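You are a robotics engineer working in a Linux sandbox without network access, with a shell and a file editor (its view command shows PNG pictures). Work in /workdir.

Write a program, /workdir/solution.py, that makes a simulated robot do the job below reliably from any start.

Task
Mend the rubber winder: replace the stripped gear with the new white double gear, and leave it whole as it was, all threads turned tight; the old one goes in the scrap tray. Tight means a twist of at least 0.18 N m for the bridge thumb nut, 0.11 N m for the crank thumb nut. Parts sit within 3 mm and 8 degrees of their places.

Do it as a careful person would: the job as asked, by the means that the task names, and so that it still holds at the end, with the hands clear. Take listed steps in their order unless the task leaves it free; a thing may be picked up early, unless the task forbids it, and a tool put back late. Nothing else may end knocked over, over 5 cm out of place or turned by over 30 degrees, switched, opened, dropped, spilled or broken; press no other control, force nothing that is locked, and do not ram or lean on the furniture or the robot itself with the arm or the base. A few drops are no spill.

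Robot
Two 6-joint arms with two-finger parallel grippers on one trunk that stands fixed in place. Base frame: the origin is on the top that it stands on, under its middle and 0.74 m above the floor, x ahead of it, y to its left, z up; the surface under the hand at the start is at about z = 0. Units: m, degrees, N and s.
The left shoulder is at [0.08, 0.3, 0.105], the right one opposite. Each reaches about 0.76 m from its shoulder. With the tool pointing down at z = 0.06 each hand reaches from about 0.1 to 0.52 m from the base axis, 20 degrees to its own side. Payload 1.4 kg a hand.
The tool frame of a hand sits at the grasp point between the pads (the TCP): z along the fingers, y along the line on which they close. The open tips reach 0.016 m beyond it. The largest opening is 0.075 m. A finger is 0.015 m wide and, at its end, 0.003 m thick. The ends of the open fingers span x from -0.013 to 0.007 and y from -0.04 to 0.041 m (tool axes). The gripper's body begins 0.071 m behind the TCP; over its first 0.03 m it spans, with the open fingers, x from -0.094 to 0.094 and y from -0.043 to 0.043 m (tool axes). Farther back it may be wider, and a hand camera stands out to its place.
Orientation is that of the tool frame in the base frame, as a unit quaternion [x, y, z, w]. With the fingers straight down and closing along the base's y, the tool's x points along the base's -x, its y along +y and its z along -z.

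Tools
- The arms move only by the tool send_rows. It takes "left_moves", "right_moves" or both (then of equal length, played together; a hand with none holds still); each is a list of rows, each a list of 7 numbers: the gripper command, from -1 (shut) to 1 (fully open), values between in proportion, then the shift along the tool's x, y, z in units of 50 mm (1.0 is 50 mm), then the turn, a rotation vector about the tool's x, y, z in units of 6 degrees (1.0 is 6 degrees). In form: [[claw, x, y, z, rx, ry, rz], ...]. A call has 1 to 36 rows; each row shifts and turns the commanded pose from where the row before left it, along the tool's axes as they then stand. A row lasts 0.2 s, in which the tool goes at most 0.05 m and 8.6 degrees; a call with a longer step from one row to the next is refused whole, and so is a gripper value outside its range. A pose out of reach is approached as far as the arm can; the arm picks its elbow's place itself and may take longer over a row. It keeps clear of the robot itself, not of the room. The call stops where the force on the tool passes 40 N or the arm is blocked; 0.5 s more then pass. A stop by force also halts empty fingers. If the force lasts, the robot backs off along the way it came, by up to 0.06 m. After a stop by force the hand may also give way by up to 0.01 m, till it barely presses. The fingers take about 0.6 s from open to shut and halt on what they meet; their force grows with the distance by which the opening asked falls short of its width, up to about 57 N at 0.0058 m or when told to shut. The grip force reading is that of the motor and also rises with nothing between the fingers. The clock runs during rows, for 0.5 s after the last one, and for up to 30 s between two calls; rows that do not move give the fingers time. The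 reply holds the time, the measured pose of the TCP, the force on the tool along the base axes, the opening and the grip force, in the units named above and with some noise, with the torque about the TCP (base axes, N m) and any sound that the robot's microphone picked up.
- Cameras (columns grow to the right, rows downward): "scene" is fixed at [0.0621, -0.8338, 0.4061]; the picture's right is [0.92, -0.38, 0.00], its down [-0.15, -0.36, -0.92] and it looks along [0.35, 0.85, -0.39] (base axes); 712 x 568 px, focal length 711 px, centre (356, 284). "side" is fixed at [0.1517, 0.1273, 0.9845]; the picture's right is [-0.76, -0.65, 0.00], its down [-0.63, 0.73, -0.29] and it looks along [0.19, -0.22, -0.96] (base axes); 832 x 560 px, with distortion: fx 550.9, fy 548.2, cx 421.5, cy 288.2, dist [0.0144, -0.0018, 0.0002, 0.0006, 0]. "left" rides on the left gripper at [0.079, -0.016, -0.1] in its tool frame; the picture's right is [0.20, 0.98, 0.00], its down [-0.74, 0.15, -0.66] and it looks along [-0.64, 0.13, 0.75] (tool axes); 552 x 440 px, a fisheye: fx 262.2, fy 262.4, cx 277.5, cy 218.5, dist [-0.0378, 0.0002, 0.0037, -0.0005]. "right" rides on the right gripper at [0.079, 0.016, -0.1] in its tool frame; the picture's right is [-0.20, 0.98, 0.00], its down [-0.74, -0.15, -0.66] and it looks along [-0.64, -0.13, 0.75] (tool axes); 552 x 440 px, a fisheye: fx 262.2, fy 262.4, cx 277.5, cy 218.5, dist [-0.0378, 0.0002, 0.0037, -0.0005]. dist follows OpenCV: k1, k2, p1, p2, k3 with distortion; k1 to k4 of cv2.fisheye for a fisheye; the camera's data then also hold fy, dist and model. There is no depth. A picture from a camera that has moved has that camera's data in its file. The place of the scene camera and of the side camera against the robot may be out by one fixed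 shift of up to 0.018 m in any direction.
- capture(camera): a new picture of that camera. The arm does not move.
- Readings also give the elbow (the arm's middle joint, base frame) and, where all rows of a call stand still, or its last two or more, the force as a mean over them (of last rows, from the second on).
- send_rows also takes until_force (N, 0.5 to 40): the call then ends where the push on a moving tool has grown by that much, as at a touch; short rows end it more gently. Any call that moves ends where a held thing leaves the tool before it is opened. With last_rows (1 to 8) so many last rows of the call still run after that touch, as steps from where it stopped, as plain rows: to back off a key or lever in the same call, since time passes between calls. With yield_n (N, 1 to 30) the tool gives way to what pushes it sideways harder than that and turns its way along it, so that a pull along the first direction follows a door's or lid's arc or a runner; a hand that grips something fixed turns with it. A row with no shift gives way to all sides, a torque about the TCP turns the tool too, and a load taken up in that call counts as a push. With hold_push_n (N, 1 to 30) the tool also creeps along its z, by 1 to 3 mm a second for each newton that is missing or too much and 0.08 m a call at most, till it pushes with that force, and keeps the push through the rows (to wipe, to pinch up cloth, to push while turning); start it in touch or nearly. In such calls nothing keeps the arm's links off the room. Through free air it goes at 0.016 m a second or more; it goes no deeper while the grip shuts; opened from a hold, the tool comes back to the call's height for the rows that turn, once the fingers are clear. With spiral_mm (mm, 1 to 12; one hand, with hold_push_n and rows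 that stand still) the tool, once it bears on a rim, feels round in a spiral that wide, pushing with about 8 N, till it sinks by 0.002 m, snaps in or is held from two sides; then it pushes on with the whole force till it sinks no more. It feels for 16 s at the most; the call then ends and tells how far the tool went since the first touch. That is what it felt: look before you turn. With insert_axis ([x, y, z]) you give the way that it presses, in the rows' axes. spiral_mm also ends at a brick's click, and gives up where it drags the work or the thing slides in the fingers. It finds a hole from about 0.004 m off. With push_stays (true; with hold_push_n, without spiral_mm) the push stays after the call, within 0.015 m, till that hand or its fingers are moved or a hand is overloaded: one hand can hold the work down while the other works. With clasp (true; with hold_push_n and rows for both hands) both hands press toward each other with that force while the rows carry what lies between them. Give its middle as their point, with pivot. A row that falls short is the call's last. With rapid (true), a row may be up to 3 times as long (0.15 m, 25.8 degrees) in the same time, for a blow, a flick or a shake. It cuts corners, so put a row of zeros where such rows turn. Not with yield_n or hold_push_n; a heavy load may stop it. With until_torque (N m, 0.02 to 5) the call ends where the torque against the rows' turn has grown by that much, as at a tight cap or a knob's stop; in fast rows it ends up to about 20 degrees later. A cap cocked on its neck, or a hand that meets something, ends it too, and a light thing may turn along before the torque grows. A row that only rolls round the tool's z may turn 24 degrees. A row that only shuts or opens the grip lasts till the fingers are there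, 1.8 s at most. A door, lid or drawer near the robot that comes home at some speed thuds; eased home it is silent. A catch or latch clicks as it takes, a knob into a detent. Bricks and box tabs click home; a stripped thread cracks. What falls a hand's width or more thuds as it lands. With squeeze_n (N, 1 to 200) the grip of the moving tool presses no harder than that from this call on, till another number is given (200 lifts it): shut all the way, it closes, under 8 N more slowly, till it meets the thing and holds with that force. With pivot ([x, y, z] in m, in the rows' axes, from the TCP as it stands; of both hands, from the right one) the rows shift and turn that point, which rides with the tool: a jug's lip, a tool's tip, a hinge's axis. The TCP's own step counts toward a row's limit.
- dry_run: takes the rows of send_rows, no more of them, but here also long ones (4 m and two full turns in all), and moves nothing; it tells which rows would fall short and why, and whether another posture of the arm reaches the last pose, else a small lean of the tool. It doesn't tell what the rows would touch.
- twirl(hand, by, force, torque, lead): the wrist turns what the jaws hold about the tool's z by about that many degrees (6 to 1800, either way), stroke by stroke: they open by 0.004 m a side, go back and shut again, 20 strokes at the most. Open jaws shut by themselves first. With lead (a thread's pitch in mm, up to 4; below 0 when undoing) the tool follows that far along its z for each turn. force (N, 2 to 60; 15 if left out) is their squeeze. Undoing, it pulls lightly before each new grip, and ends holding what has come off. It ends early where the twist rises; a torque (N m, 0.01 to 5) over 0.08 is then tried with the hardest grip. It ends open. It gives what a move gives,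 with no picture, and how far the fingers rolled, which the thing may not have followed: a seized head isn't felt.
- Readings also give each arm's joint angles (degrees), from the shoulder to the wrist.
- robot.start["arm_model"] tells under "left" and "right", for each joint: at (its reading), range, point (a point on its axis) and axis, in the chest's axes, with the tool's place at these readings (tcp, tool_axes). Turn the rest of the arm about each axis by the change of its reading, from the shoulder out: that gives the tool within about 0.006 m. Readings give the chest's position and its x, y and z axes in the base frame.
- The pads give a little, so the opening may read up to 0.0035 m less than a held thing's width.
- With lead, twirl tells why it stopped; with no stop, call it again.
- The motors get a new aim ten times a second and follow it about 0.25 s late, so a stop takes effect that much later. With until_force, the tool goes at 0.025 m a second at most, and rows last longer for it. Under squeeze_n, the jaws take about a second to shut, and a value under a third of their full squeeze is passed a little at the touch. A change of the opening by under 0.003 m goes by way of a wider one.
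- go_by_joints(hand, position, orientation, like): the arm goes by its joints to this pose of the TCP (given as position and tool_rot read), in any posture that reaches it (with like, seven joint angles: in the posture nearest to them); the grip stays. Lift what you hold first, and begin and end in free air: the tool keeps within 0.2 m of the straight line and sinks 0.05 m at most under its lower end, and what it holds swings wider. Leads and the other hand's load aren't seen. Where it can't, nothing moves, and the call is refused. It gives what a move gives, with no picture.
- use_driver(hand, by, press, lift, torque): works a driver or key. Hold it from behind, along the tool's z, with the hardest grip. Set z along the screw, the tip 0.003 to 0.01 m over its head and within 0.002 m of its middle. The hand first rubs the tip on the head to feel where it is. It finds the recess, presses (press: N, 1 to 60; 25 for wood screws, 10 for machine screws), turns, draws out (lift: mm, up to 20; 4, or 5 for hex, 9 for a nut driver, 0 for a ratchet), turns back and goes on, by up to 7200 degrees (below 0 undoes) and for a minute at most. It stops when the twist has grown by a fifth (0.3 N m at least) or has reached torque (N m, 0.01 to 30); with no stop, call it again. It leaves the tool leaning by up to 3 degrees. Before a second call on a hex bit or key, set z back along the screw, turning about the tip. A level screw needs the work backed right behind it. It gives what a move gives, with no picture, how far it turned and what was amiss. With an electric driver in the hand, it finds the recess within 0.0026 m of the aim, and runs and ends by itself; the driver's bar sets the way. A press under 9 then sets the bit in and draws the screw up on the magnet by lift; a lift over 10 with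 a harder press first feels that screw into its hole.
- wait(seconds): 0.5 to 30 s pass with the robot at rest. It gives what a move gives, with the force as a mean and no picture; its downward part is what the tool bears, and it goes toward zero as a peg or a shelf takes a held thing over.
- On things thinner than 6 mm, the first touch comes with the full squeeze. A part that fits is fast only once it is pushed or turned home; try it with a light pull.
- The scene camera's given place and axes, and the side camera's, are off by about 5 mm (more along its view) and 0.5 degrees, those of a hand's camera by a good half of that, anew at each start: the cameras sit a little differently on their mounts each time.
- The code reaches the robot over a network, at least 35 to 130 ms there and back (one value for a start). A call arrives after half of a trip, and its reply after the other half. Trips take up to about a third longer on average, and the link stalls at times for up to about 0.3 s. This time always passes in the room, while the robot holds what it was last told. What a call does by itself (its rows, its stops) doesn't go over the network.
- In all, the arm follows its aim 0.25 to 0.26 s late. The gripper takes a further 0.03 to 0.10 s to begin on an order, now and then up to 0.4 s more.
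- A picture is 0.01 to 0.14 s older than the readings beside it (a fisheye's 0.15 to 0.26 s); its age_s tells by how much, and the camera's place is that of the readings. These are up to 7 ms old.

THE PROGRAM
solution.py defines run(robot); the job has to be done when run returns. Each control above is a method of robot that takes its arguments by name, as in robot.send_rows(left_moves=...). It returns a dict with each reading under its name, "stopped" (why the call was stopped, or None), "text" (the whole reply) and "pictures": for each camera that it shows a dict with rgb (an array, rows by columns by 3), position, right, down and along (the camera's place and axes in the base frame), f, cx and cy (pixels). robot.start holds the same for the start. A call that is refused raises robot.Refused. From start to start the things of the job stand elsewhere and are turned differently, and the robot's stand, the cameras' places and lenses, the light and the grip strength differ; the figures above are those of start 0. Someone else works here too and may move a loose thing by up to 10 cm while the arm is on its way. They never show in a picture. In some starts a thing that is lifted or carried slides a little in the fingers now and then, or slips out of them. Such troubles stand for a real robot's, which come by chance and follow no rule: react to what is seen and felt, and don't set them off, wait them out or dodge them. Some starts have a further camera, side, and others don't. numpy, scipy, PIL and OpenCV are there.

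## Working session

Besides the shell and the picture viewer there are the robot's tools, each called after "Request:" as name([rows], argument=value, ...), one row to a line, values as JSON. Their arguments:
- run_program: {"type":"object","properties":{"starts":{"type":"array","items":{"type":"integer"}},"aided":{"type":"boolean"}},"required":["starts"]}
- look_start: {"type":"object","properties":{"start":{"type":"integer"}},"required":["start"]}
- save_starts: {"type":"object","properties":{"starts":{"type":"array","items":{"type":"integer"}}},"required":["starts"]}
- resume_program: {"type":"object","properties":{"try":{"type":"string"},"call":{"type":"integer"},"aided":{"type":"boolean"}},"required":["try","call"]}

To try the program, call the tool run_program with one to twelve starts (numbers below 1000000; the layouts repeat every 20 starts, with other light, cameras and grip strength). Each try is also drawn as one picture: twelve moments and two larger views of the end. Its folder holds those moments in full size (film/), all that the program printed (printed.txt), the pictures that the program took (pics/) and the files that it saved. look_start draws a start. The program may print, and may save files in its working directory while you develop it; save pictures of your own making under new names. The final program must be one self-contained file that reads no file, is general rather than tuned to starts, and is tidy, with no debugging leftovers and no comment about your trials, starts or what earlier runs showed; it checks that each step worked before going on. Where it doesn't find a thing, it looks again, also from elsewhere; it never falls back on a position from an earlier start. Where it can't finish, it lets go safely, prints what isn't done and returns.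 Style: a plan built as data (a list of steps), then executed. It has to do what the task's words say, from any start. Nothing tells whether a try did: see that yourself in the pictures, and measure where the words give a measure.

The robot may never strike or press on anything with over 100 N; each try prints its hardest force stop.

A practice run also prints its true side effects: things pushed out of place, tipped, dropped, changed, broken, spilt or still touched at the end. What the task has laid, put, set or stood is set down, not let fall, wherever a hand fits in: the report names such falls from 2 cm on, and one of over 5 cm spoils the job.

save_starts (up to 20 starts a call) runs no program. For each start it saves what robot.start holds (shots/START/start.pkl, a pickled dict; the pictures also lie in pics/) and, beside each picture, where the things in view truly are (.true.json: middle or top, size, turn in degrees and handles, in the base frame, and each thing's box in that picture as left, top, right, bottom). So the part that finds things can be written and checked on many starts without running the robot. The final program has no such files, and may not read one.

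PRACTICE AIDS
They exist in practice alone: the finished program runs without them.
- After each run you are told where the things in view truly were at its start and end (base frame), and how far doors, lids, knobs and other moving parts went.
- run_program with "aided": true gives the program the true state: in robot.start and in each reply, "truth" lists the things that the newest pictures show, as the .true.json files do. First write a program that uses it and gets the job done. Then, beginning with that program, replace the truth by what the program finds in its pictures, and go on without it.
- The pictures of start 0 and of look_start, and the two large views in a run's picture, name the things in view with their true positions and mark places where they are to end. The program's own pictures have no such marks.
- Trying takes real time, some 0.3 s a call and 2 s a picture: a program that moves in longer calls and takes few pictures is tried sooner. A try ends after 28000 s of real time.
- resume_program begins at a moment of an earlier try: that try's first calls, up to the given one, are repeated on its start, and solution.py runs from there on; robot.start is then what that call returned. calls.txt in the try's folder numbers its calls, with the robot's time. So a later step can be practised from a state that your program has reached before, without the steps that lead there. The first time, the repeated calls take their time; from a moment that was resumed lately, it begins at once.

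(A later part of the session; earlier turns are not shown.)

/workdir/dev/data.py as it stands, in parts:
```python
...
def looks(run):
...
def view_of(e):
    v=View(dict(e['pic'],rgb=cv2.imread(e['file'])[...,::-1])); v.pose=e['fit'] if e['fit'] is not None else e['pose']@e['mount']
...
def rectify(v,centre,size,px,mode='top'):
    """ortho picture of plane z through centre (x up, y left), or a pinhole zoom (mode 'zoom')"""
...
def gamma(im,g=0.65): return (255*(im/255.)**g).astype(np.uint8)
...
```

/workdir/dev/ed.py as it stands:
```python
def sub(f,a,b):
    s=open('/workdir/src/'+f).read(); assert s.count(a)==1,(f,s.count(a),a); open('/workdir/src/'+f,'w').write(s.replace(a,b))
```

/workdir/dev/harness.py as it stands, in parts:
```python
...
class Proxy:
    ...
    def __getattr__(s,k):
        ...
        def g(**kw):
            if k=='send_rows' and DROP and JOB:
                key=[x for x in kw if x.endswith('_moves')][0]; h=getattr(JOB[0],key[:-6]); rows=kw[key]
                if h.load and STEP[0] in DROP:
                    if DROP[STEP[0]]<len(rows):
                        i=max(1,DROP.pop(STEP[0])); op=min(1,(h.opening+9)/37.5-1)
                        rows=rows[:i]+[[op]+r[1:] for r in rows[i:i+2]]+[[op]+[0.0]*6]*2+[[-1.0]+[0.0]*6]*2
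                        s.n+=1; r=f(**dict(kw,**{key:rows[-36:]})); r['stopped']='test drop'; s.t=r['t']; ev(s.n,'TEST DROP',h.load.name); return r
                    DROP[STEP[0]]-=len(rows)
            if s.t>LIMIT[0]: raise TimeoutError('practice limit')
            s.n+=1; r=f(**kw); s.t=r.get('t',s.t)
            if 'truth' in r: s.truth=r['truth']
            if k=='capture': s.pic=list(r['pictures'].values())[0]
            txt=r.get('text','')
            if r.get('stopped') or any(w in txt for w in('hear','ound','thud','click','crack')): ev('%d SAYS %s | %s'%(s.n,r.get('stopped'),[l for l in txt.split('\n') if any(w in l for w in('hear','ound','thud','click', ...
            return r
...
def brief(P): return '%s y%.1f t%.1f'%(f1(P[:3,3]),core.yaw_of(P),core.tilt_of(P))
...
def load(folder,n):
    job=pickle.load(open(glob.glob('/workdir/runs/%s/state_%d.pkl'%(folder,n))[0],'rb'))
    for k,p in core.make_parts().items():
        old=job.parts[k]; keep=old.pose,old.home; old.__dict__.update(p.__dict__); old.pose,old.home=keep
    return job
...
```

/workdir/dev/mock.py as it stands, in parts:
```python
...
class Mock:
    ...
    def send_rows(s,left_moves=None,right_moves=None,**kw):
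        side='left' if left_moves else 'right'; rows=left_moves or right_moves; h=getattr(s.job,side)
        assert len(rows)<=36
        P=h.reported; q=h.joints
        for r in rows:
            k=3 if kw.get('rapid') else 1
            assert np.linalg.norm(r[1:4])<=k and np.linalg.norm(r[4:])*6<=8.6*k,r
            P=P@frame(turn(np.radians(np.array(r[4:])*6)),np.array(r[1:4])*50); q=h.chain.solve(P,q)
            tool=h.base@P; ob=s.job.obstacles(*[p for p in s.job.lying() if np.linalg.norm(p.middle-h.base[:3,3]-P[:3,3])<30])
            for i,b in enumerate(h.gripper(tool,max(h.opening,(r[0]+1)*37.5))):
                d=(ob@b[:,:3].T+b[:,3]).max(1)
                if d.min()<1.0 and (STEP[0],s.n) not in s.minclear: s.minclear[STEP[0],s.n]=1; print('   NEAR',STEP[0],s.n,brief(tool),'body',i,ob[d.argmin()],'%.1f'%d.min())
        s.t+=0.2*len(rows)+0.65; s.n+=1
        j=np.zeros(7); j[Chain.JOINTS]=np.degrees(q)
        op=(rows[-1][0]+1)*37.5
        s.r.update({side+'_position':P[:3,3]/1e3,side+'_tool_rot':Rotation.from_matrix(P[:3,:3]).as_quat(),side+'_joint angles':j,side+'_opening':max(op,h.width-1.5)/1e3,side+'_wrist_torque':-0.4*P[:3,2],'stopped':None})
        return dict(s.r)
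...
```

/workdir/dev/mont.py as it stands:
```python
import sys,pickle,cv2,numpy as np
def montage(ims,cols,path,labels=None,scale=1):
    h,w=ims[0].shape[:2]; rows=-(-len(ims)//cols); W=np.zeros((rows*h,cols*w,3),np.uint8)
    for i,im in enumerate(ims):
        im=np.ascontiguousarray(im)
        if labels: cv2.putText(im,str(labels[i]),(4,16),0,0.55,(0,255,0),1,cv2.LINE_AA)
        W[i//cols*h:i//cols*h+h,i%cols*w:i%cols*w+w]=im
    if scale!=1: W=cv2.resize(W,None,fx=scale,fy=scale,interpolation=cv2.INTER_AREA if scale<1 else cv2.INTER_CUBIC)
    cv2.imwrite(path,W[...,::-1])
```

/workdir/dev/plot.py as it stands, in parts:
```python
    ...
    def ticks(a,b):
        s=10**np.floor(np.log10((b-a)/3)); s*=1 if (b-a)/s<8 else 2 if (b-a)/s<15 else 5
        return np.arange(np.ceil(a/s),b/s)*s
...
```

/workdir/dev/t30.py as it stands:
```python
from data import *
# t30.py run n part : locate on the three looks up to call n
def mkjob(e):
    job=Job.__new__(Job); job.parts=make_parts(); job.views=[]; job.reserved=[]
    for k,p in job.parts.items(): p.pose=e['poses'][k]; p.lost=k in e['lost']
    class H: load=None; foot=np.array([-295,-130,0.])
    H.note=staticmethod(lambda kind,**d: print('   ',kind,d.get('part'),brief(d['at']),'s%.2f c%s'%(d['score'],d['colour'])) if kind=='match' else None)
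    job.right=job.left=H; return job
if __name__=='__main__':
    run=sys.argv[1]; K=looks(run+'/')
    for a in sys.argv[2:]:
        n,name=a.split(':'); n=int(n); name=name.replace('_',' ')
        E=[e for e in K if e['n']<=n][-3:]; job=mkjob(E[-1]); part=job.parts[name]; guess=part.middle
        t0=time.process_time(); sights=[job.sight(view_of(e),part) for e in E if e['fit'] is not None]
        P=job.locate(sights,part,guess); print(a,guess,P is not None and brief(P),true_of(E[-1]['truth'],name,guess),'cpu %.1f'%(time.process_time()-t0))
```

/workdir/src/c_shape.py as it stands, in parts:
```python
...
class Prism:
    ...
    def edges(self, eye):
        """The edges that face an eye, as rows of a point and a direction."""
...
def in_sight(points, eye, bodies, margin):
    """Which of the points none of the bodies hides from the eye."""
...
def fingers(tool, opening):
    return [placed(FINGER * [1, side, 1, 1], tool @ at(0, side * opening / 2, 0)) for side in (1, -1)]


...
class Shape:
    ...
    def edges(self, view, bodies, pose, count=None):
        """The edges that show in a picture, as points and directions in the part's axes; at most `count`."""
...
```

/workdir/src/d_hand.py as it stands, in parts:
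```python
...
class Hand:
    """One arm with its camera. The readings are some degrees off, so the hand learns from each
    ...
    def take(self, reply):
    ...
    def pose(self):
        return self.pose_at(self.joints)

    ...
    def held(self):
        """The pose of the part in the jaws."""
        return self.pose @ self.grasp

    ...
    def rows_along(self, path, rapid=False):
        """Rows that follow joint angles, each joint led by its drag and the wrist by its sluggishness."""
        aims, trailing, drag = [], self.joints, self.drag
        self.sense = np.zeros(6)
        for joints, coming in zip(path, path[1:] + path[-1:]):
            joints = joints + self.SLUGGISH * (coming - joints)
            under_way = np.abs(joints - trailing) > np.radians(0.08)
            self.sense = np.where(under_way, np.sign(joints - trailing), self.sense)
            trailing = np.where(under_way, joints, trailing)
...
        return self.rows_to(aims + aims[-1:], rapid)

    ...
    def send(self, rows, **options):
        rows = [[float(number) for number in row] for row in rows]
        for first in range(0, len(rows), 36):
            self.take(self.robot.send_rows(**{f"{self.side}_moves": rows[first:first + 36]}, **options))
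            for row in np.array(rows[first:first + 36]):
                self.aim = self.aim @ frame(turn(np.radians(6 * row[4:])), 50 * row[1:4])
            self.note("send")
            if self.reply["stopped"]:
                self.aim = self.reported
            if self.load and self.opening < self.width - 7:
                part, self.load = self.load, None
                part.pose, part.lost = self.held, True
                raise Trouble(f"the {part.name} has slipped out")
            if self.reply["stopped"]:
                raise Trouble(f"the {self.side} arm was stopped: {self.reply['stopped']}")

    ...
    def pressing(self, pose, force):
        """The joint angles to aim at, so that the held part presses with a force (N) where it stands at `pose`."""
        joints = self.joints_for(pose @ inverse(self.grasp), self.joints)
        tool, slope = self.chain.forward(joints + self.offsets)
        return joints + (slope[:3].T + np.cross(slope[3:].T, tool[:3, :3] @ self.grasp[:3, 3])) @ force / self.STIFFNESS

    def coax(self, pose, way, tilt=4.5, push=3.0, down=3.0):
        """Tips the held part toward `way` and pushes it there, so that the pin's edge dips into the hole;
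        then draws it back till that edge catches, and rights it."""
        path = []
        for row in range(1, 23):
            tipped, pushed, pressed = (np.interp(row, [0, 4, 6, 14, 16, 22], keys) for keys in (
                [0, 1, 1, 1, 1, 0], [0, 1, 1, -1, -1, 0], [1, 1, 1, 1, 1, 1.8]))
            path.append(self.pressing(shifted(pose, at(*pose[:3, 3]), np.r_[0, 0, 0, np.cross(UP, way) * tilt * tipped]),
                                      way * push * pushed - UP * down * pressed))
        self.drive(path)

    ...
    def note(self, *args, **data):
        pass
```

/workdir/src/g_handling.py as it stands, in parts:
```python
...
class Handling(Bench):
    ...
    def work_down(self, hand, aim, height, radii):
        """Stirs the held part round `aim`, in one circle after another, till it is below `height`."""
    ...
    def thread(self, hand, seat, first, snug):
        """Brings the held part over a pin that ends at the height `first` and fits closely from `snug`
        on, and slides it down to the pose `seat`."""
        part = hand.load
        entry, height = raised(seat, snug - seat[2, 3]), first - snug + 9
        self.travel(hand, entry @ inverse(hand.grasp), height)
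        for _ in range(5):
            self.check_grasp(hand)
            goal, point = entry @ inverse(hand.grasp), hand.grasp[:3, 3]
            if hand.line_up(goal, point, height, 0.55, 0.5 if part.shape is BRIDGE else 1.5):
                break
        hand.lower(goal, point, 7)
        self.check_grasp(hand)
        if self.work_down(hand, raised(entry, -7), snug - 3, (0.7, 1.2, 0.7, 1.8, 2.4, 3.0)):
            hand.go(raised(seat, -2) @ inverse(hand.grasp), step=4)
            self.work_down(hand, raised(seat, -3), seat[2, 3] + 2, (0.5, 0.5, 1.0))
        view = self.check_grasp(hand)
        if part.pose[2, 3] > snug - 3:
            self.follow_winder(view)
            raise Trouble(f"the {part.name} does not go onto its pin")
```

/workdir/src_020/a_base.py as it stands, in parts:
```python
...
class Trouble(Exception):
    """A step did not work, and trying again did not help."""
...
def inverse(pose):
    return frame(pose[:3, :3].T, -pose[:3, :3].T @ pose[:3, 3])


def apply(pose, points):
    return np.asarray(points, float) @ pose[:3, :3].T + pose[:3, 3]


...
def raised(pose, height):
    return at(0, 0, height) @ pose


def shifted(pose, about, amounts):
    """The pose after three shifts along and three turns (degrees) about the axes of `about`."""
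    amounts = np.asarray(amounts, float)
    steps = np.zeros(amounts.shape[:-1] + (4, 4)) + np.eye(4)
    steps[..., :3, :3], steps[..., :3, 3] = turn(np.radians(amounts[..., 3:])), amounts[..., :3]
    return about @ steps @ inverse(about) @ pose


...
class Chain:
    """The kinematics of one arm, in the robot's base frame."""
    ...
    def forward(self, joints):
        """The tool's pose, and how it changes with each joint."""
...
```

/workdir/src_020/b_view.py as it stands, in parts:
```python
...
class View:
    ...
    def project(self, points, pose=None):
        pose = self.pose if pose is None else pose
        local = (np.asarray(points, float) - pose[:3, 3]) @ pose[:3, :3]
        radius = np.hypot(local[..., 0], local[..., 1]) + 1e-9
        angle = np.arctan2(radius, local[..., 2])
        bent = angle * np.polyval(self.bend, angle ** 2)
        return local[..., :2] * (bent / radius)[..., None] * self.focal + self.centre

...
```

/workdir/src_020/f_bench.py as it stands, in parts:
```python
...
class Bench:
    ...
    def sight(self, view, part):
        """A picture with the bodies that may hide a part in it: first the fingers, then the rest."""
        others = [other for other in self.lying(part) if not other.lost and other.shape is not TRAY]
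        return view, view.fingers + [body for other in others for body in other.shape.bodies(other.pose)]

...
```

View /workdir/runs/021_start0/film.png

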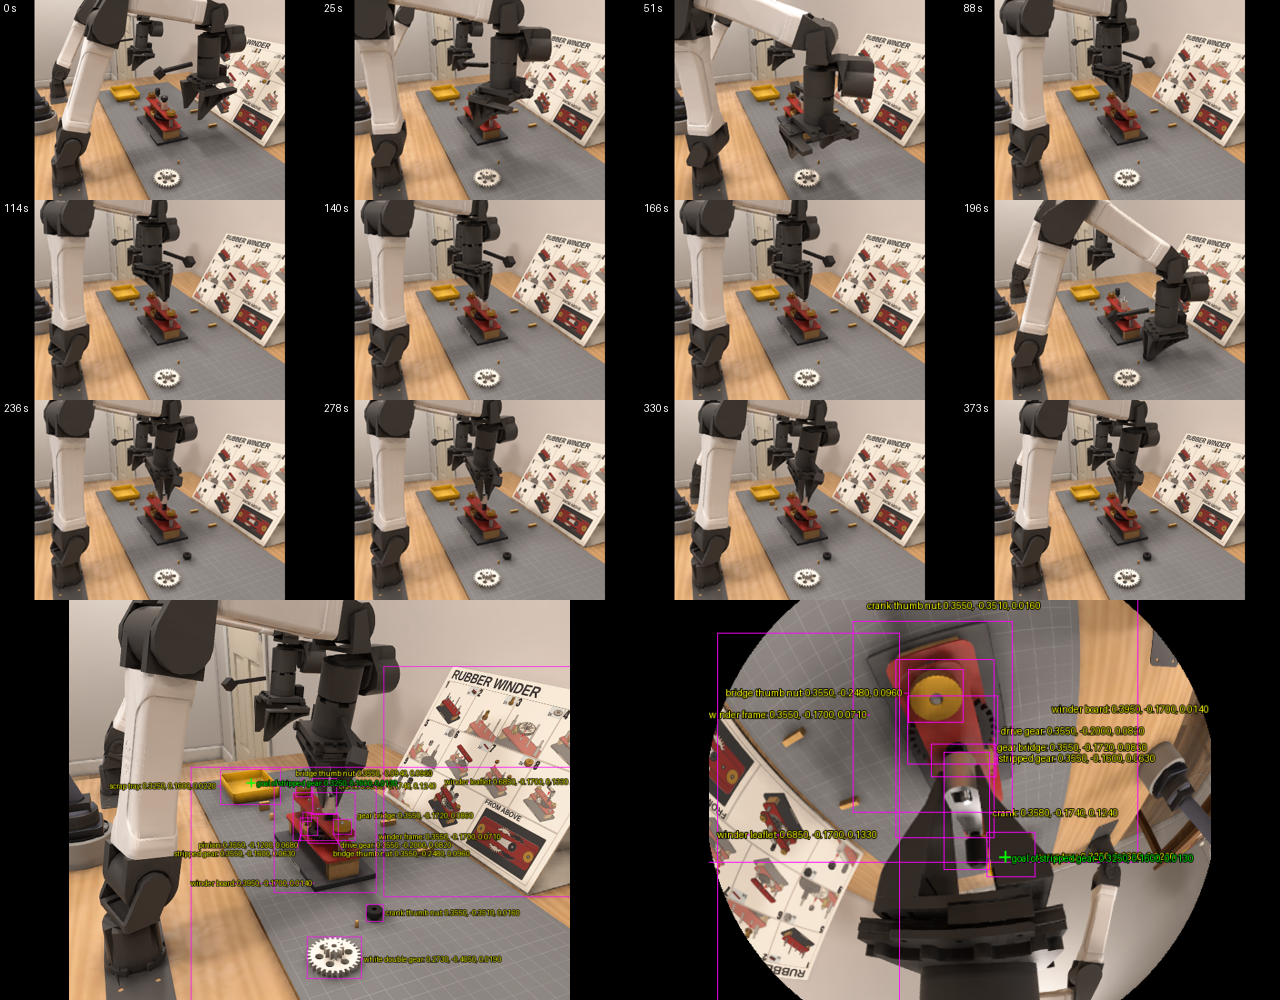

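```bash
cd /workdir/runs/021_start0; sed -n 115,126p calls.txt | cut -c1-420; ls | head -20; cd ../../dev; python3 - <<'E'
from harness import *
from core import *
L=pickle.load(open('/workdir/runs/021_start0/log.pkl','rb'))
for e in L:
    if e['kind']=='send' and 115<=e['n']<=143: print(e['n'],round(e['t'],1),brief(e['reported']),'aim',brief(e['aim']),e['F'],e['Tq'],e['gf'])
E
```

```text
115 319.1 s send_rows
116 319.2 s capture
117 325.4 s send_rows
118 325.5 s capture
119 330.0 s send_rows
120 330.1 s capture
121 331.9 s send_rows
122 332.0 s capture
123 335.4 s send_rows
124 335.5 s capture
125 339.4 s send_rows
126 339.5 s capture
calls.txt
core_used.py
events.txt
film
film.png
log.pkl
pics
printed.txt
solution.py
state_144.pkl
state_19.pkl
state_56.pkl
state_64.pkl
115 319.1 [355.9 -205.5 132.8] y89.5 t163.5 aim [357.4 -205.6 121.9] y89.7 t163.7 [-2.6, -0.4, 3.9] [-0.02, -0.01, 0.02] 56.8
117 325.4 [356.6 -206.7 132.7] y90.1 t164.0 aim [354.1 -207.0 121.5] y90.3 t163.2 [-2.7, -0.5, 3.0] [-0.01, -0.1, 0.0] 57.0
119 330.0 [356.5 -207.7 127.4] y89.0 t165.8 aim [352.8 -209.2 125.9] y90.2 t163.1 [3.1, 3.6, 4.2] [0.07, -0.08, -0.01] 57.5
121 331.9 [356.5 -207.7 127.3] y88.8 t165.8 aim [357.6 -207.1 172.5] y89.4 t166.6 [3.1, 2.5, 2.9] [0.11, -0.04, 0.0] 56.9
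123 335.4 [356.8 -207.7 125.6] y88.8 t165.8 aim [358.0 -207.2 179.2] y89.9 t166.3 [3.0, 1.9, 0.2] [0.15, -0.15, 0.0] 57.2
125 339.4 [356.5 -206.4 126.2] y88.9 t165.6 aim [358.0 -207.4 186.9] y90.1 t165.8 [3.7, 2.3, -2.2] [0.12, -0.14, -0.01] 56.6
127 342.8 [356.7 -206.7 125.3] y88.7 t165.6 aim [357.6 -205.8 172.8] y89.3 t166.4 [1.0, 1.8, 2.6] [0.19, -0.18, 0.0] 57.0
129 346.5 [356.7 -206.7 125.3] y88.6 t165.5 aim [358.2 -206.2 179.4] y89.8 t166.1 [3.4, 1.6, -0.4] [0.12, -0.32, -0.02] 56.9
131 350.6 [356.7 -207.0 125.5] y88.6 t165.5 aim [357.6 -204.6 187.1] y89.9 t165.0 [3.7, 2.2, -1.9] [0.13, -0.16, -0.05] 57.2
133 354.0 [356.8 -207.3 125.0] y88.4 t165.5 aim [357.9 -206.4 172.9] y89.1 t166.4 [3.0, 1.3, 4.7] [0.12, -0.2, -0.02] 57.3
135 357.8 [356.9 -207.3 125.0] y88.4 t165.6 aim [358.5 -206.7 179.3] y89.6 t166.1 [0.3, 2.3, -0.1] [0.15, -0.28, -0.05] 57.2
137 362.0 [356.4 -206.7 125.1] y88.4 t165.6 aim [358.5 -206.7 187.1] y89.6 t165.7 [1.8, 0.7, -3.8] [0.13, -0.34, -0.01] 57.1
139 365.4 [356.3 -207.1 124.7] y88.3 t165.6 aim [357.7 -206.1 172.9] y88.8 t166.6 [4.5, 2.6, 4.9] [0.17, -0.16, -0.02] 56.2
141 369.1 [356.3 -207.1 124.8] y88.2 t165.7 aim [358.1 -206.5 179.2] y89.4 t166.3 [2.1, 1.6, -0.3] [0.18, -0.25, -0.01] 57.1
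143 373.1 [356.1 -206.6 124.9] y88.4 t165.7 aim [357.5 -204.7 187.0] y89.5 t165.2 [3.5, 1.8, -4.1] [0.13, -0.19, 0.01] 56.9
```

```bash
cd /workdir/dev; cat > t34.py <<'E'
from harness import *
from core import *
s=pickle.load(open('/workdir/shots/0/start.pkl','rb')); ch=Chain(s,'right'); print(np.degrees(ch.low),np.degrees(ch.high))
for f in sorted(glob.glob('/workdir/runs/02[01]_*/log.pkl')):
    L=pickle.load(open(f,'rb')); tn={}; out=[]; mx=[]
    for e in L:
        tn.setdefault(e['n'],e['t'])
        if e['kind']=='drive' and e['side']=='right':
            rows=len(e['path'])+1; k=(rows+35)//36
            if e['n']-k not in tn: continue
            dt=e['t']-tn[e['n']-k]; P=np.array(e['path']); P=P+Hand.SLUGGISH*(np.vstack([P[1:],P[-1:]])-P)
            top=np.degrees(P[:,3]+e['sag'][3]).max()+0.55
            if dt<0.2*rows+0.45: out.append('%d(%.1f/%d p%.1f)'%(e['n'],dt,rows,top))
            elif top>89.5: mx.append('%.1f'%top)
    print(f[14:25],'early',out,'| ok with',mx[:12])
E
python3 t34.py | cut -c1-260
```

```text
[-148.  -88.    2.  -88.    2. -118.] [173. 118. 175.  88. 178. 118.]
020_start1/ early [] | ok with []
020_start10 early [] | ok with []
020_start12 early [] | ok with []
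020_start13 early ['722(4.2/28 p88.7)'] | ok with []
020_start15 early [] | ok with []
020_start3/ early [] | ok with []
020_start4/ early [] | ok with []
020_start5/ early [] | ok with []
020_start6/ early [] | ok with []
020_start7/ early [] | ok with []
020_start8/ early [] | ok with []
020_start9/ early [] | ok with []
021_start0/ early ['119(4.6/23 p88.8)', '121(1.9/8 p86.2)'] | ok with []
021_start1/ early [] | ok with []
021_start10 early [] | ok with []
021_start11 early [] | ok with []
021_start14 early [] | ok with []
021_start15 early [] | ok with []
021_start2/ early [] | ok with []
021_start3/ early [] | ok with []
021_start5/ early [] | ok with []
021_start9/ early [] | ok with []
```

```bash
cd /workdir; cat > solution.py <<'E'
def show(r):
    print('STOPPED',r.get('stopped'),'| keys',[k for k in r if not k.startswith(('left_','right_'))])
    print([l for l in r['text'].split('\n') if not l.startswith(('left_','right_','chest'))], r['right_joint angles'])
def run(robot):
    show(robot.send_rows(right_moves=[[1,0,0,0,0,0,0]]))
    for sign in (1,-1,-1):
        show(robot.send_rows(right_moves=[[1,0,0,0,0,sign*0.6,0]]*5))
E
```

```text
(no output)
```

Request:
run_program(starts=[0], aided=true)

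```text
start 0: the program ran to its end; ended at 5 s after 4 calls; force stops 0; side effects: none; picture: runs/022_start0/film.png
truly, at the start (base frame, m): pinion middle [0.355, -0.12, 0.068], turned -90.0 degrees; white double gear middle [0.273, -0.405, 0.019], turned 171.0 degrees; drive gear middle [0.355, -0.2, 0.082], turned -90.0 degrees; gear bridge middle [0.355, -0.171, 0.086], turned -90.0 degrees; crank middle [0.355, -0.174, 0.115], turned -90.0 degrees; bridge thumb nut middle [0.355, -0.094, 0.096], turned -90.0 degrees; bridge thumb nut middle [0.355, -0.248, 0.096], turned -90.0 degrees; crank thumb nut middle [0.355, -0.2, 0.123], turned -90.0 degrees; stripped gear middle [0.355, -0.16, 0.063], turned -90.0 degrees; scrap tray top [0.325, 0.16, 0.013], turned -90.0 degrees; winder frame middle [0.355, -0.17, 0.071], turned -90.0 degrees; winder board middle [0.395, -0.17, 0.014], turned -90.0 degrees; scrap tray middle [0.325, 0.16, 0.022], turned -90.0 degrees; winder leaflet middle [0.685, -0.17, 0.133], turned -90.0 degrees; ring weight middle [0.335, -0.71, 0.01], turned -90.0 degrees; ring weight middle [0.27, -0.71, 0.01], turned -90.0 degrees
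truly, at the end (base frame, m): pinion middle [0.355, -0.12, 0.068], turned -90.0 degrees; white double gear middle [0.273, -0.405, 0.019], turned 171.0 degrees; drive gear middle [0.355, -0.2, 0.082], turned -90.0 degrees; gear bridge middle [0.355, -0.171, 0.086], turned -90.0 degrees; crank middle [0.355, -0.174, 0.115], turned -90.0 degrees; bridge thumb nut middle [0.355, -0.094, 0.096], turned -90.0 degrees; bridge thumb nut middle [0.355, -0.248, 0.096], turned -90.0 degrees; crank thumb nut middle [0.355, -0.2, 0.123], turned -90.0 degrees; stripped gear middle [0.355, -0.16, 0.063], turned -90.0 degrees; scrap tray top [0.325, 0.16, 0.013], turned -90.0 degrees; winder frame middle [0.355, -0.17, 0.071], turned -90.0 degrees; winder board middle [0.395, -0.17, 0.014], turned -90.0 degrees; scrap tray middle [0.325, 0.16, 0.022], turned -90.0 degrees; winder leaflet middle [0.685, -0.17, 0.133], turned -90.0 degrees; ring weight middle [0.335, -0.71, 0.01], turned -90.0 degrees; ring weight middle [0.27, -0.71, 0.01], turned -90.0 degrees
STOPPED None | keys ['stopped', 'text', 't', "right joints allow a turn about the tool's z of", 'chest position', 'chest axes', 'truth', 'pictures']
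['t: 0.8', "right joints allow a turn about the tool's z of: [120.0, -120.0]"] [0.5, 25.6, 0.0, 73.5, 81.8, 89.5, 0.7]
STOPPED None | keys ['stopped', 'text', 't', 'right hand out of reach, approached as far as the arm can', "right joints allow a turn about the tool's z of", 'chest position', 'chest axes', 'truth', 'pictures']
['t: 2.0', 'right hand out of reach, approached as far as the arm can: row 3 (row 3: joint 4 at its end (1 is at the shoulder); short by 0.001 m and 3.0 degrees)', "right joints allow a turn about the tool's z of: [120.0, -120.0]"] [0.5, 29.6, 0.0, 68.4, 87.4, 89.5, 0.7]
STOPPED None | keys ['stopped', 'text', 't', "right joints allow a turn about the tool's z of", 'chest position', 'chest axes', 'truth', 'pictures']
['t: 3.6', "right joints allow a turn about the tool's z of: [120.0, -120.0]"] [0.6, 13.7, 0.0, 89.4, 66.9, 89.6, 0.7]
STOPPED None | keys ['stopped', 'text', 't', "right joints allow a turn about the tool's z of", 'chest position', 'chest axes', 'truth', 'pictures']
['t: 5.2', "right joints allow a turn about the tool's z of: [120.0, -120.0]"] [0.6, -2.7, 0.0, 110.1, 44.5, 89.8, 0.7]
```

```bash
cd /workdir/dev; python3 - <<'E'
from ed import sub
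sub('d_hand.py','''            aims.append(self.chain.forward(joints + self.sag + self.sense * drag)[0])
''','''            led = np.clip(joints + self.sag + self.sense * drag, self.chain.low + 0.01, self.chain.high - 0.01)
            aims.append(self.chain.forward(led)[0])
''')
sub('d_hand.py','''            if self.reply["stopped"]:
                self.aim = self.reported
            if self.load and''','''            halted = self.reply["stopped"] or "out of reach" in self.reply["text"] and "a place is out of reach"
            if halted:
                self.aim_anew()
            if self.load and''')
sub('d_hand.py','''            if self.reply["stopped"]:
                raise Trouble(f"the {self.side} arm was stopped: {self.reply['stopped']}")
''','''            if halted:
                raise Trouble(f"the {self.side} arm halted: {halted}")

    def aim_anew(self):
        """Rows count from the pose last told, which is not known after a halt; so the arm is told one."""
        self.aim = self.reported
        with suppress(self.robot.Refused):
            position, orientation, joints = (list(map(float, self.reply[f"{self.side}_{name}"]))
                                             for name in ("position", "tool_rot", "joint angles"))
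            self.take(self.robot.go_by_joints(hand=self.side, position=position, orientation=orientation, like=joints))
''')
sub('d_hand.py','''    def coax(self, pose, way, tilt=4.5, push=3.0, down=3.0):''','''    def coax(self, pose, way):''')
sub('d_hand.py','''            tipped, pushed, pressed = (np.interp(row, [0, 4, 6, 14, 16, 22], keys) for keys in (
                [0, 1, 1, 1, 1, 0], [0, 1, 1, -1, -1, 0], [1, 1, 1, 1, 1, 1.8]))
            path.append(self.pressing(shifted(pose, at(*pose[:3, 3]), np.r_[0, 0, 0, np.cross(UP, way) * tilt * tipped]),
                                      way * push * pushed - UP * down * pressed))
''','''            tilt, push, down = (np.interp(row, [0, 4, 6, 14, 16, 22], keys) for keys in (
                [0, 7, 7, 7, 7, 0], [0, 4, 4, -4, -4, 0], [2.3, 2.3, 2.3, 2.3, 2.3, 5]))
            tipped = shifted(pose, at(*pose[:3, 3]), np.r_[0, 0, 0, np.cross(UP, way) * tilt])
            path.append(self.pressing(tipped, way * push - UP * down))
''')
sub('g_handling.py','''        if self.work_down(hand, raised(entry, -7), snug - 3, (0.7, 1.2, 0.7, 1.8, 2.4, 3.0)):
''','''        for x, y in [(1, 1), (1, -1), (-1, 1), (1, 1), (1, -1), (-1, -1)] * (part.shape is CRANK):
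            hand.note("probe", part=part.name, off=gap(entry, hand.held))
            if hand.held[2, 3] > snug - 2.5:
                hand.coax(entry, np.array([x, y, 0]) / np.sqrt(2))
        if self.work_down(hand, raised(entry, -7), snug - 3, (0.8, 1.5, 2.2, 3.2, 4.5, 6.0)):
''')
s=open('mock.py').read()
s=s.replace("'stopped':None}","'stopped':None,'text':''}")
open('mock.py','w').write(s)
s=open('harness.py').read()
s=s.replace("any(w in txt for w in('hear','ound','thud','click','crack'))","any(w in txt for w in('hear','ound','thud','click','crack','out of reach'))").replace("any(w in l for w in('hear','ound','thud','click','crack'))","any(w in l for w in('hear','ound','thud','click','crack','out of reach'))")
open('harness.py','w').write(s)
E
cat data.py ov.py | head -70; awk '/TEST DROP spacer/{f=1} f' ../runs/020_start3/events.txt | grep -v " miss " | cut -c1-175 | head -50
```

```text
from harness import *
from core import *
from mont import montage
import json
def looks(run):
    d=glob.glob('/workdir/runs/%s'%(run if run.endswith('/') else run+'*'))[0]
    L=[e for e in pickle.load(open(d+'/log.pkl','rb')) if e['kind']=='look']
    fs=sorted(glob.glob(d+'/pics/*_right.json')+glob.glob(d+'/pics/*_left.json'),key=lambda f:int(f.split('/')[-1].split('_')[0]))
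    js=[json.load(open(f)) for f in fs]; i=0
    for e in L:
        for k in range(i,len(fs)):
            if np.allclose(js[k]['position'],e['pic']['position'],atol=1e-6): e['file']=fs[k][:-5]+'.png'; i=k+1; break
    return L
def view_of(e):
    v=View(dict(e['pic'],rgb=cv2.imread(e['file'])[...,::-1])); v.pose=e['fit'] if e['fit'] is not None else e['pose']@e['mount']
    v.tool=v.pose@inverse(e['mount']); v.opening=e['opening']; v.fingers=fingers(v.tool,v.opening); v.placed=e['fit'] is not None; return v
def rectify(v,centre,size,px,mode='top'):
    """ortho picture of plane z through centre (x up, y left), or a pinhole zoom (mode 'zoom')"""
    g=(np.arange(px)+.5)/px*size-size/2; a,b=np.meshgrid(g,g); c=np.array(centre,float)
    if mode=='top': ex,ey=np.array([0,-1.,0]),np.array([-1.,0,0])
    else:
        d=c-v.pose[:3,3]; d/=np.linalg.norm(d); ex=np.cross(d,UP); ex/=np.linalg.norm(ex); ey=np.cross(d,ex)
    P=c+a[...,None]*ex+b[...,None]*ey
    im=cv2.remap(v.rgb,v.project(P).astype(np.float32),None,cv2.INTER_CUBIC)
    def to(Q):
        o=v.pose[:3,3]; n=np.cross(ex,ey); t=((c-o)@n)/((Q-o)@n); H=o+(Q-o)*t[:,None]-c
        return (np.c_[H@ex,H@ey]+size/2)/size*px-.5
    return np.clip(im,0,255).astype(np.uint8),to
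def gamma(im,g=0.65): return (255*(im/255.)**g).astype(np.uint8)
def ticks(im,size,step=5):
    px=im.shape[0]; im=np.ascontiguousarray(im)
    for k in np.arange(-(size//2//step),size//2//step+1):
        p=int(round((k*step+size/2)/size*px)); l=8 if k%2==0 else 4
        cv2.line(im,(p,px//2-l//2),(p,px//2+l//2),(0,255,255),1); cv2.line(im,(px//2-l//2,p),(px//2+l//2,p),(0,255,255),1)
    return im
def overlay(v,shape,pose,bodies,size,px=500,g=0.65,centre=None,mode='zoom'):
    c=apply(pose,shape.middle) if centre is None else apply(pose,centre)
    im,to=rectify(v,c,size,px,mode); im=np.ascontiguousarray(gamma(im,g))
    P,_=shape.edges(v,bodies,pose)
    for p in to(apply(pose,P)): cv2.circle(im,(int(p[0]*4),int(p[1]*4)),4,(0,255,0),-1,cv2.LINE_AA,2)
    return im
FLAT=np.diag([3,3,0,0,0,0.1])[[0,1,5]]
ALL=np.diag([3,3,3,.1,.1,.1])
def six(P): return np.r_[P[:3,3],np.degrees(turn_vector(P[:3,:3]))]
from data import *
# ov.py run n[:name] ... : overlay the estimate at these calls
run=sys.argv[1]; d=glob.glob('/workdir/runs/%s'%run)[0]
L=pickle.load(open(d+'/log.pkl','rb')); K={e['n']:e for e in looks(run+'/')}; parts=make_parts(); ims=[];lab=[]
for a in sys.argv[2:]:
    n=int(a.split(':')[0]); e=K[n]; v=view_of(e); m=[x for x in L if x['n']==n and x['kind'] in('match','grasp')]
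    name=a.split(':')[1].replace('_',' ') if ':' in a else m[0]['part']; S=parts[name].shape
    m=[x for x in m if x['part']==name]
    P=(m[0]['at'] if 'at' in m[0] else m[0]['kept']) if m else e['poses'][name]
    ims.append(overlay(v,S,P,fingers(v.tool,v.opening),max(50,2.3*S.radius if S is not CRANK else 110),400,centre=(0,25,25) if S is CRANK else None)); lab.append(a)
montage(ims,4 if len(ims)>3 else len(ims),'/workdir/pics/m1.png',lab)
276 TEST DROP spacer
276 TROUBLE the spacer has slipped out
277 match crank nut [29.3 -191.7 9.0] y136.1 t0.0 s0.97 c1.0 T[29 -192 9.0] y104 t0
277 match bridge [97.4 -138.9 23.0] y-91.1 t0.0 s0.74 c1.0 T[97 -139 23.5] y-91 t0
281 INSPECT spacer [-25.12 -59.65  22.7 ] of [((0.26), (6.0), (-134.0), (14.0)), ((0.24), (-25.0), (-60.0), (23.0)), ((0.23), (104.0), (-120.0), (14.0)), ((0.22), (86.0), (-12
287 match spacer [-35.1 -68.6 43.3] y13.0 t67.9 s0.22 c1.0 T[-59 14 9.0] y-19 t0
287 INSPECT spacer [   6. -134.   14.] of [((0.26), (6.0), (-134.0), (14.0)), ((0.23), (104.0), (-120.0), (14.0)), ((0.22), (86.0), (-120.0), (14.0)), ((0.18), (-26.0), (-186.
293 match spacer [-2.5 -142.7 26.5] y-172.8 t77.7 s0.38 c1.0 T[-59 14 9.0] y-19 t0
297 INSPECT spacer [-27.55  -3.98  22.7 ] of [((0.28), (104.0), (260.0), (14.0)), ((0.28), (-28.0), (-4.0), (23.0)), ((0.26), (-29.0), (-41.0), (23.0)), ((0.23), (-10.0), (78.
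303 match spacer [-29.4 -5.2 45.0] y19.9 t71.6 s0.00 c1.0 T[-59 14 9.0] y-19 t0
303 INSPECT spacer [-28.75 -40.52  22.7 ] of [((0.28), (104.0), (260.0), (14.0)), ((0.26), (-29.0), (-41.0), (23.0)), ((0.23), (-10.0), (78.0), (70.0)), ((0.23), (104.0), (-12
310 match spacer [-37.1 -67.3 49.9] y48.7 t64.4 s0.31 c1.0 T[-59 14 9.0] y-19 t0
314 INSPECT spacer [-24.28  52.72  22.7 ] of [((0.42), (108.0), (-352.0), (14.0)), ((0.35), (156.0), (178.0), (14.0)), ((0.35), (134.0), (-330.0), (14.0)), ((0.35), (144.0), (
320 match spacer [-29.6 23.8 46.8] y146.8 t70.9 s0.00 c1.0 T[-59 14 9.0] y-19 t0
320 INSPECT spacer [-10.    78.06  70.43] of [((0.42), (108.0), (-352.0), (14.0)), ((0.35), (156.0), (178.0), (14.0)), ((0.35), (134.0), (-330.0), (14.0)), ((0.35), (144.0), (
327 match spacer [7.0 76.1 84.2] y3.4 t66.2 s0.40 c1.0 T[-59 14 9.0] y-19 t0
329 match spacer [3.5 72.6 84.2] y5.0 t66.2 s0.40 c1.0 T[-59 14 9.0] y-19 t0
329 TROUBLE the spacer is not where it was
330 match crank [-30.6 169.9 9.0] y0.3 t0.0 s0.65 c1.0 T[-31 170 9.5] y0 t0
334 INSPECT spacer [-34.42 189.39  39.  ] of [((0.23), (-34.0), (189.0), (39.0)), ((0.15), (-48.0), (260.0), (14.0)), ((0.15), (-32.0), (382.0), (14.0)), ((0.15), (-2.0), (384
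340 match spacer [-34.3 169.5 29.3] y6.9 t71.2 s0.00 c1.0 T[-59 14 9.0] y-19 t0
340 INSPECT spacer [-40. 150.  14.] of [((0.15), (-48.0), (260.0), (14.0)), ((0.15), (-32.0), (382.0), (14.0)), ((0.15), (-2.0), (384.0), (14.0)), ((0.14), (-40.0), (150.0), (
347 match spacer [-28.0 165.4 28.9] y-21.6 t20.9 s0.35 c1.0 T[-59 14 9.0] y-19 t0
351 INSPECT spacer [-60.   8.  14.] of [((0.36), (110.0), (-118.0), (14.0)), ((0.28), (-60.0), (8.0), (14.0)), ((0.21), (-92.0), (20.0), (14.0)), ((0.2), (66.0), (-120.0), (14
357 match spacer [-58.0 16.0 9.1] y-165.1 t16.4 s0.88 c1.0 T[-59 14 9.0] y-19 t0
360 match spacer [-58.1 16.2 9.1] y-164.9 t16.4 s0.66 c1.0 T[-59 14 9.0] y-19 t0
363 match spacer [-57.8 16.4 9.1] y-165.0 t16.4 s0.54 c1.0 T[-59 14 9.0] y-19 t0
365 match spacer [-57.8 16.4 9.1] y-164.3 t16.4 s0.55 c1.0 T[-59 14 9.0] y-19 t0
367 TROUBLE the jaws missed the spacer
373 INSPECT spacer [-25.78  30.89  22.7 ] of [((0.29), (88.0), (-118.0), (14.0)), ((0.21), (158.0), (-120.0), (14.0)), ((0.2), (-26.0), (31.0), (23.0)), ((0.2), (-26.0), (-56.
379 match spacer [-34.1 30.5 43.1] y-166.8 t65.8 s0.28 c1.0 T[-57 12 9.0] y-12 t0
379 INSPECT spacer [-25.78 -55.78  22.7 ] of [((0.29), (88.0), (-118.0), (14.0)), ((0.21), (158.0), (-120.0), (14.0)), ((0.2), (-26.0), (-56.0), (23.0)), ((0.16), (-26.0), (58
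385 match spacer [-34.0 -68.1 44.0] y142.8 t69.6 s0.59 c1.0 T[-57 12 9.0] y-12 t0
385 TROUBLE the spacer cannot be gripped where it lies
386 TROUBLE the spacer cannot be gripped where it lies
387 TROUBLE the spacer cannot be gripped where it lies
== gave up park spacer: call 388 t 1194 cpu 285
```

```bash
cd /workdir/dev; cat > t35.py <<'E'
from t30 import *
run=sys.argv[1]; K={e['n']:e for e in looks(run+'/')}; ims=[];lab=[]
for a in sys.argv[2:]:
    e=K[int(a)]; v=view_of(e); job=mkjob(e)
    im=np.ascontiguousarray(gamma(v.rgb.clip(0,255).astype(np.uint8),0.75))
    for p in [p for p in job.parts.values() if not p.lost]:
        P=apply(p.pose,p.shape.edges(*job.sight(v,p),p.pose)[0])
        for u in v.project(P)[::3].round().astype(int): im[u[1],u[0]]=(0,255,0)
    ims.append(im); lab.append(a)
montage(ims,2,'/workdir/pics/m1.png',lab)
E
python3 - <<'E'
from data import *
print([e['n'] for e in looks('020_start3/') if 276<e['n']<360])
E
python3 t35.py 020_start3 279 281 295 297 312 351
```

```text
[279, 281, 283, 285, 287, 289, 291, 293, 295, 297, 299, 301, 303, 306, 308, 310, 312, 314, 316, 318, 320, 323, 325, 327, 329, 332, 334, 336, 338, 340, 343, 345, 347, 349, 351, 353, 355, 357]
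```

View /workdir/pics/m1.png

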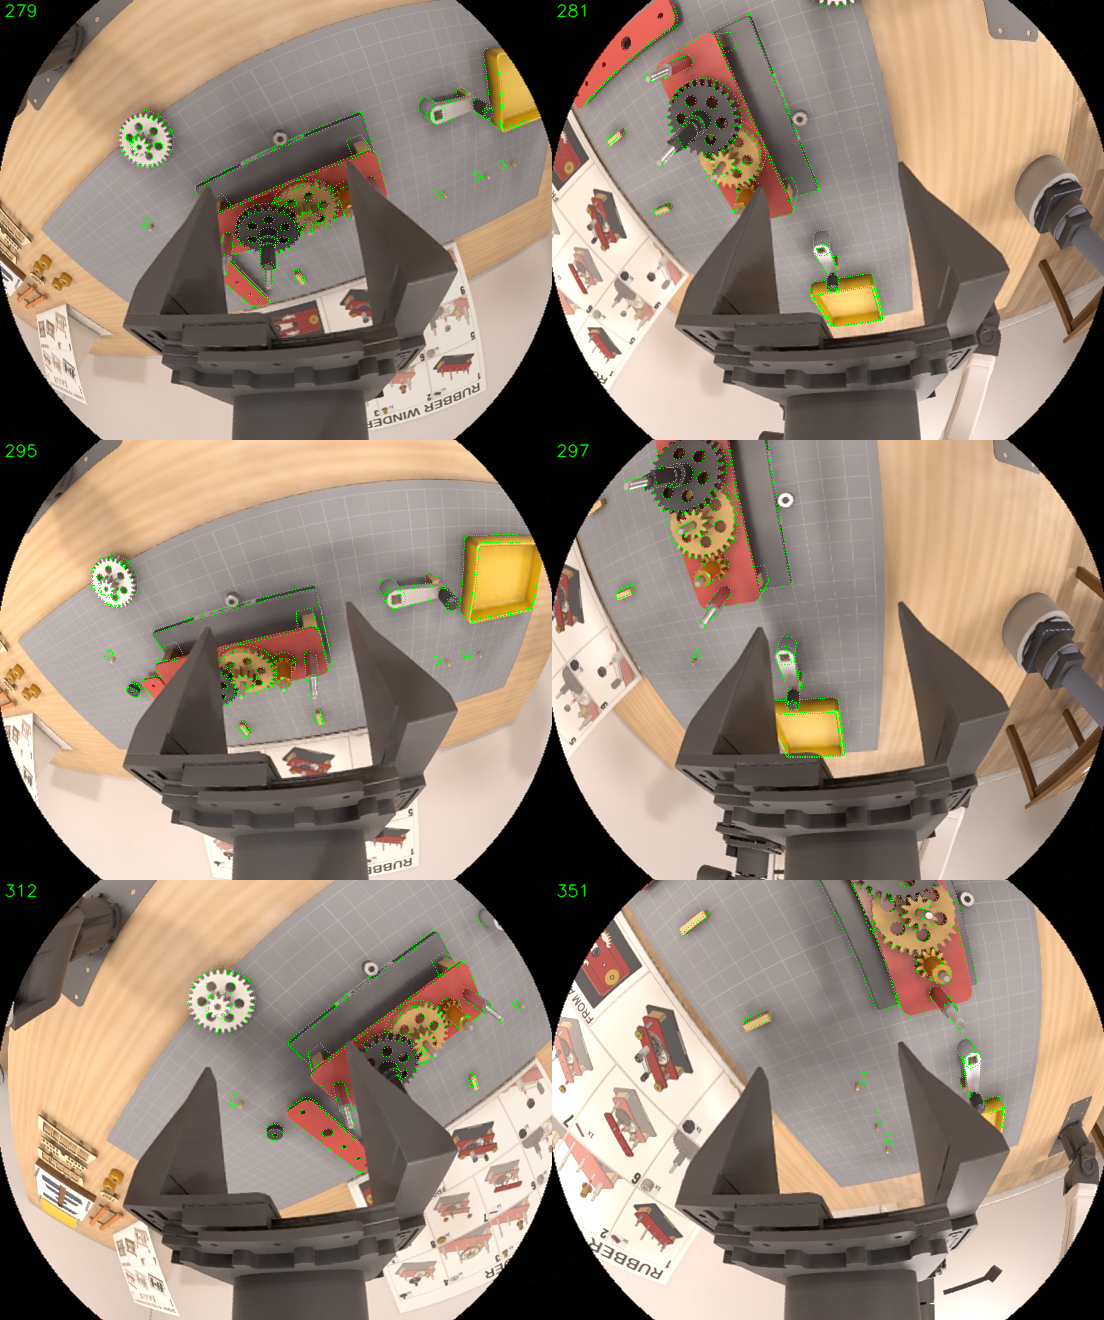

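```bash
cd /workdir/dev; cat > t36.py <<'E'
from t30 import *
ims=[];lab=[]
for run in ('020_start3','020_start13','020_start8','020_start12'):
    K=[e for e in looks(run+'/') if e['fit'] is not None and 'file' in e]
    for c in ((-40,-190),(90,170),(90,240),(90,290),(-30,218),(160,60)):
        P=np.array([[*c,9.]]); best=None
        for e in K:
            d=np.linalg.norm(e['fit'][:3,3]-P[0]); s=np.linalg.norm(e['fit'][:2,3]-c)+0.3*d
            if best is None or s<best[0]:
                loc=(P[0]-e['fit'][:3,3])@e['fit'][:3,:3]
                if loc[2]/d>0.6 and in_sight(P,e['fit'][:3,3],fingers(e['fit']@inverse(e['mount']),e['opening']),10)[0]: best=(s,e)
        v=view_of(best[1]); im,to=rectify(v,P[0],60,180); ims.append(ticks(gamma(im),60,10)); lab.append('%s %d,%d'%(run[9:],*c))
montage(ims,6,'/workdir/pics/m1.png',lab)
E
python3 t36.py
```

```text
(no output)
```

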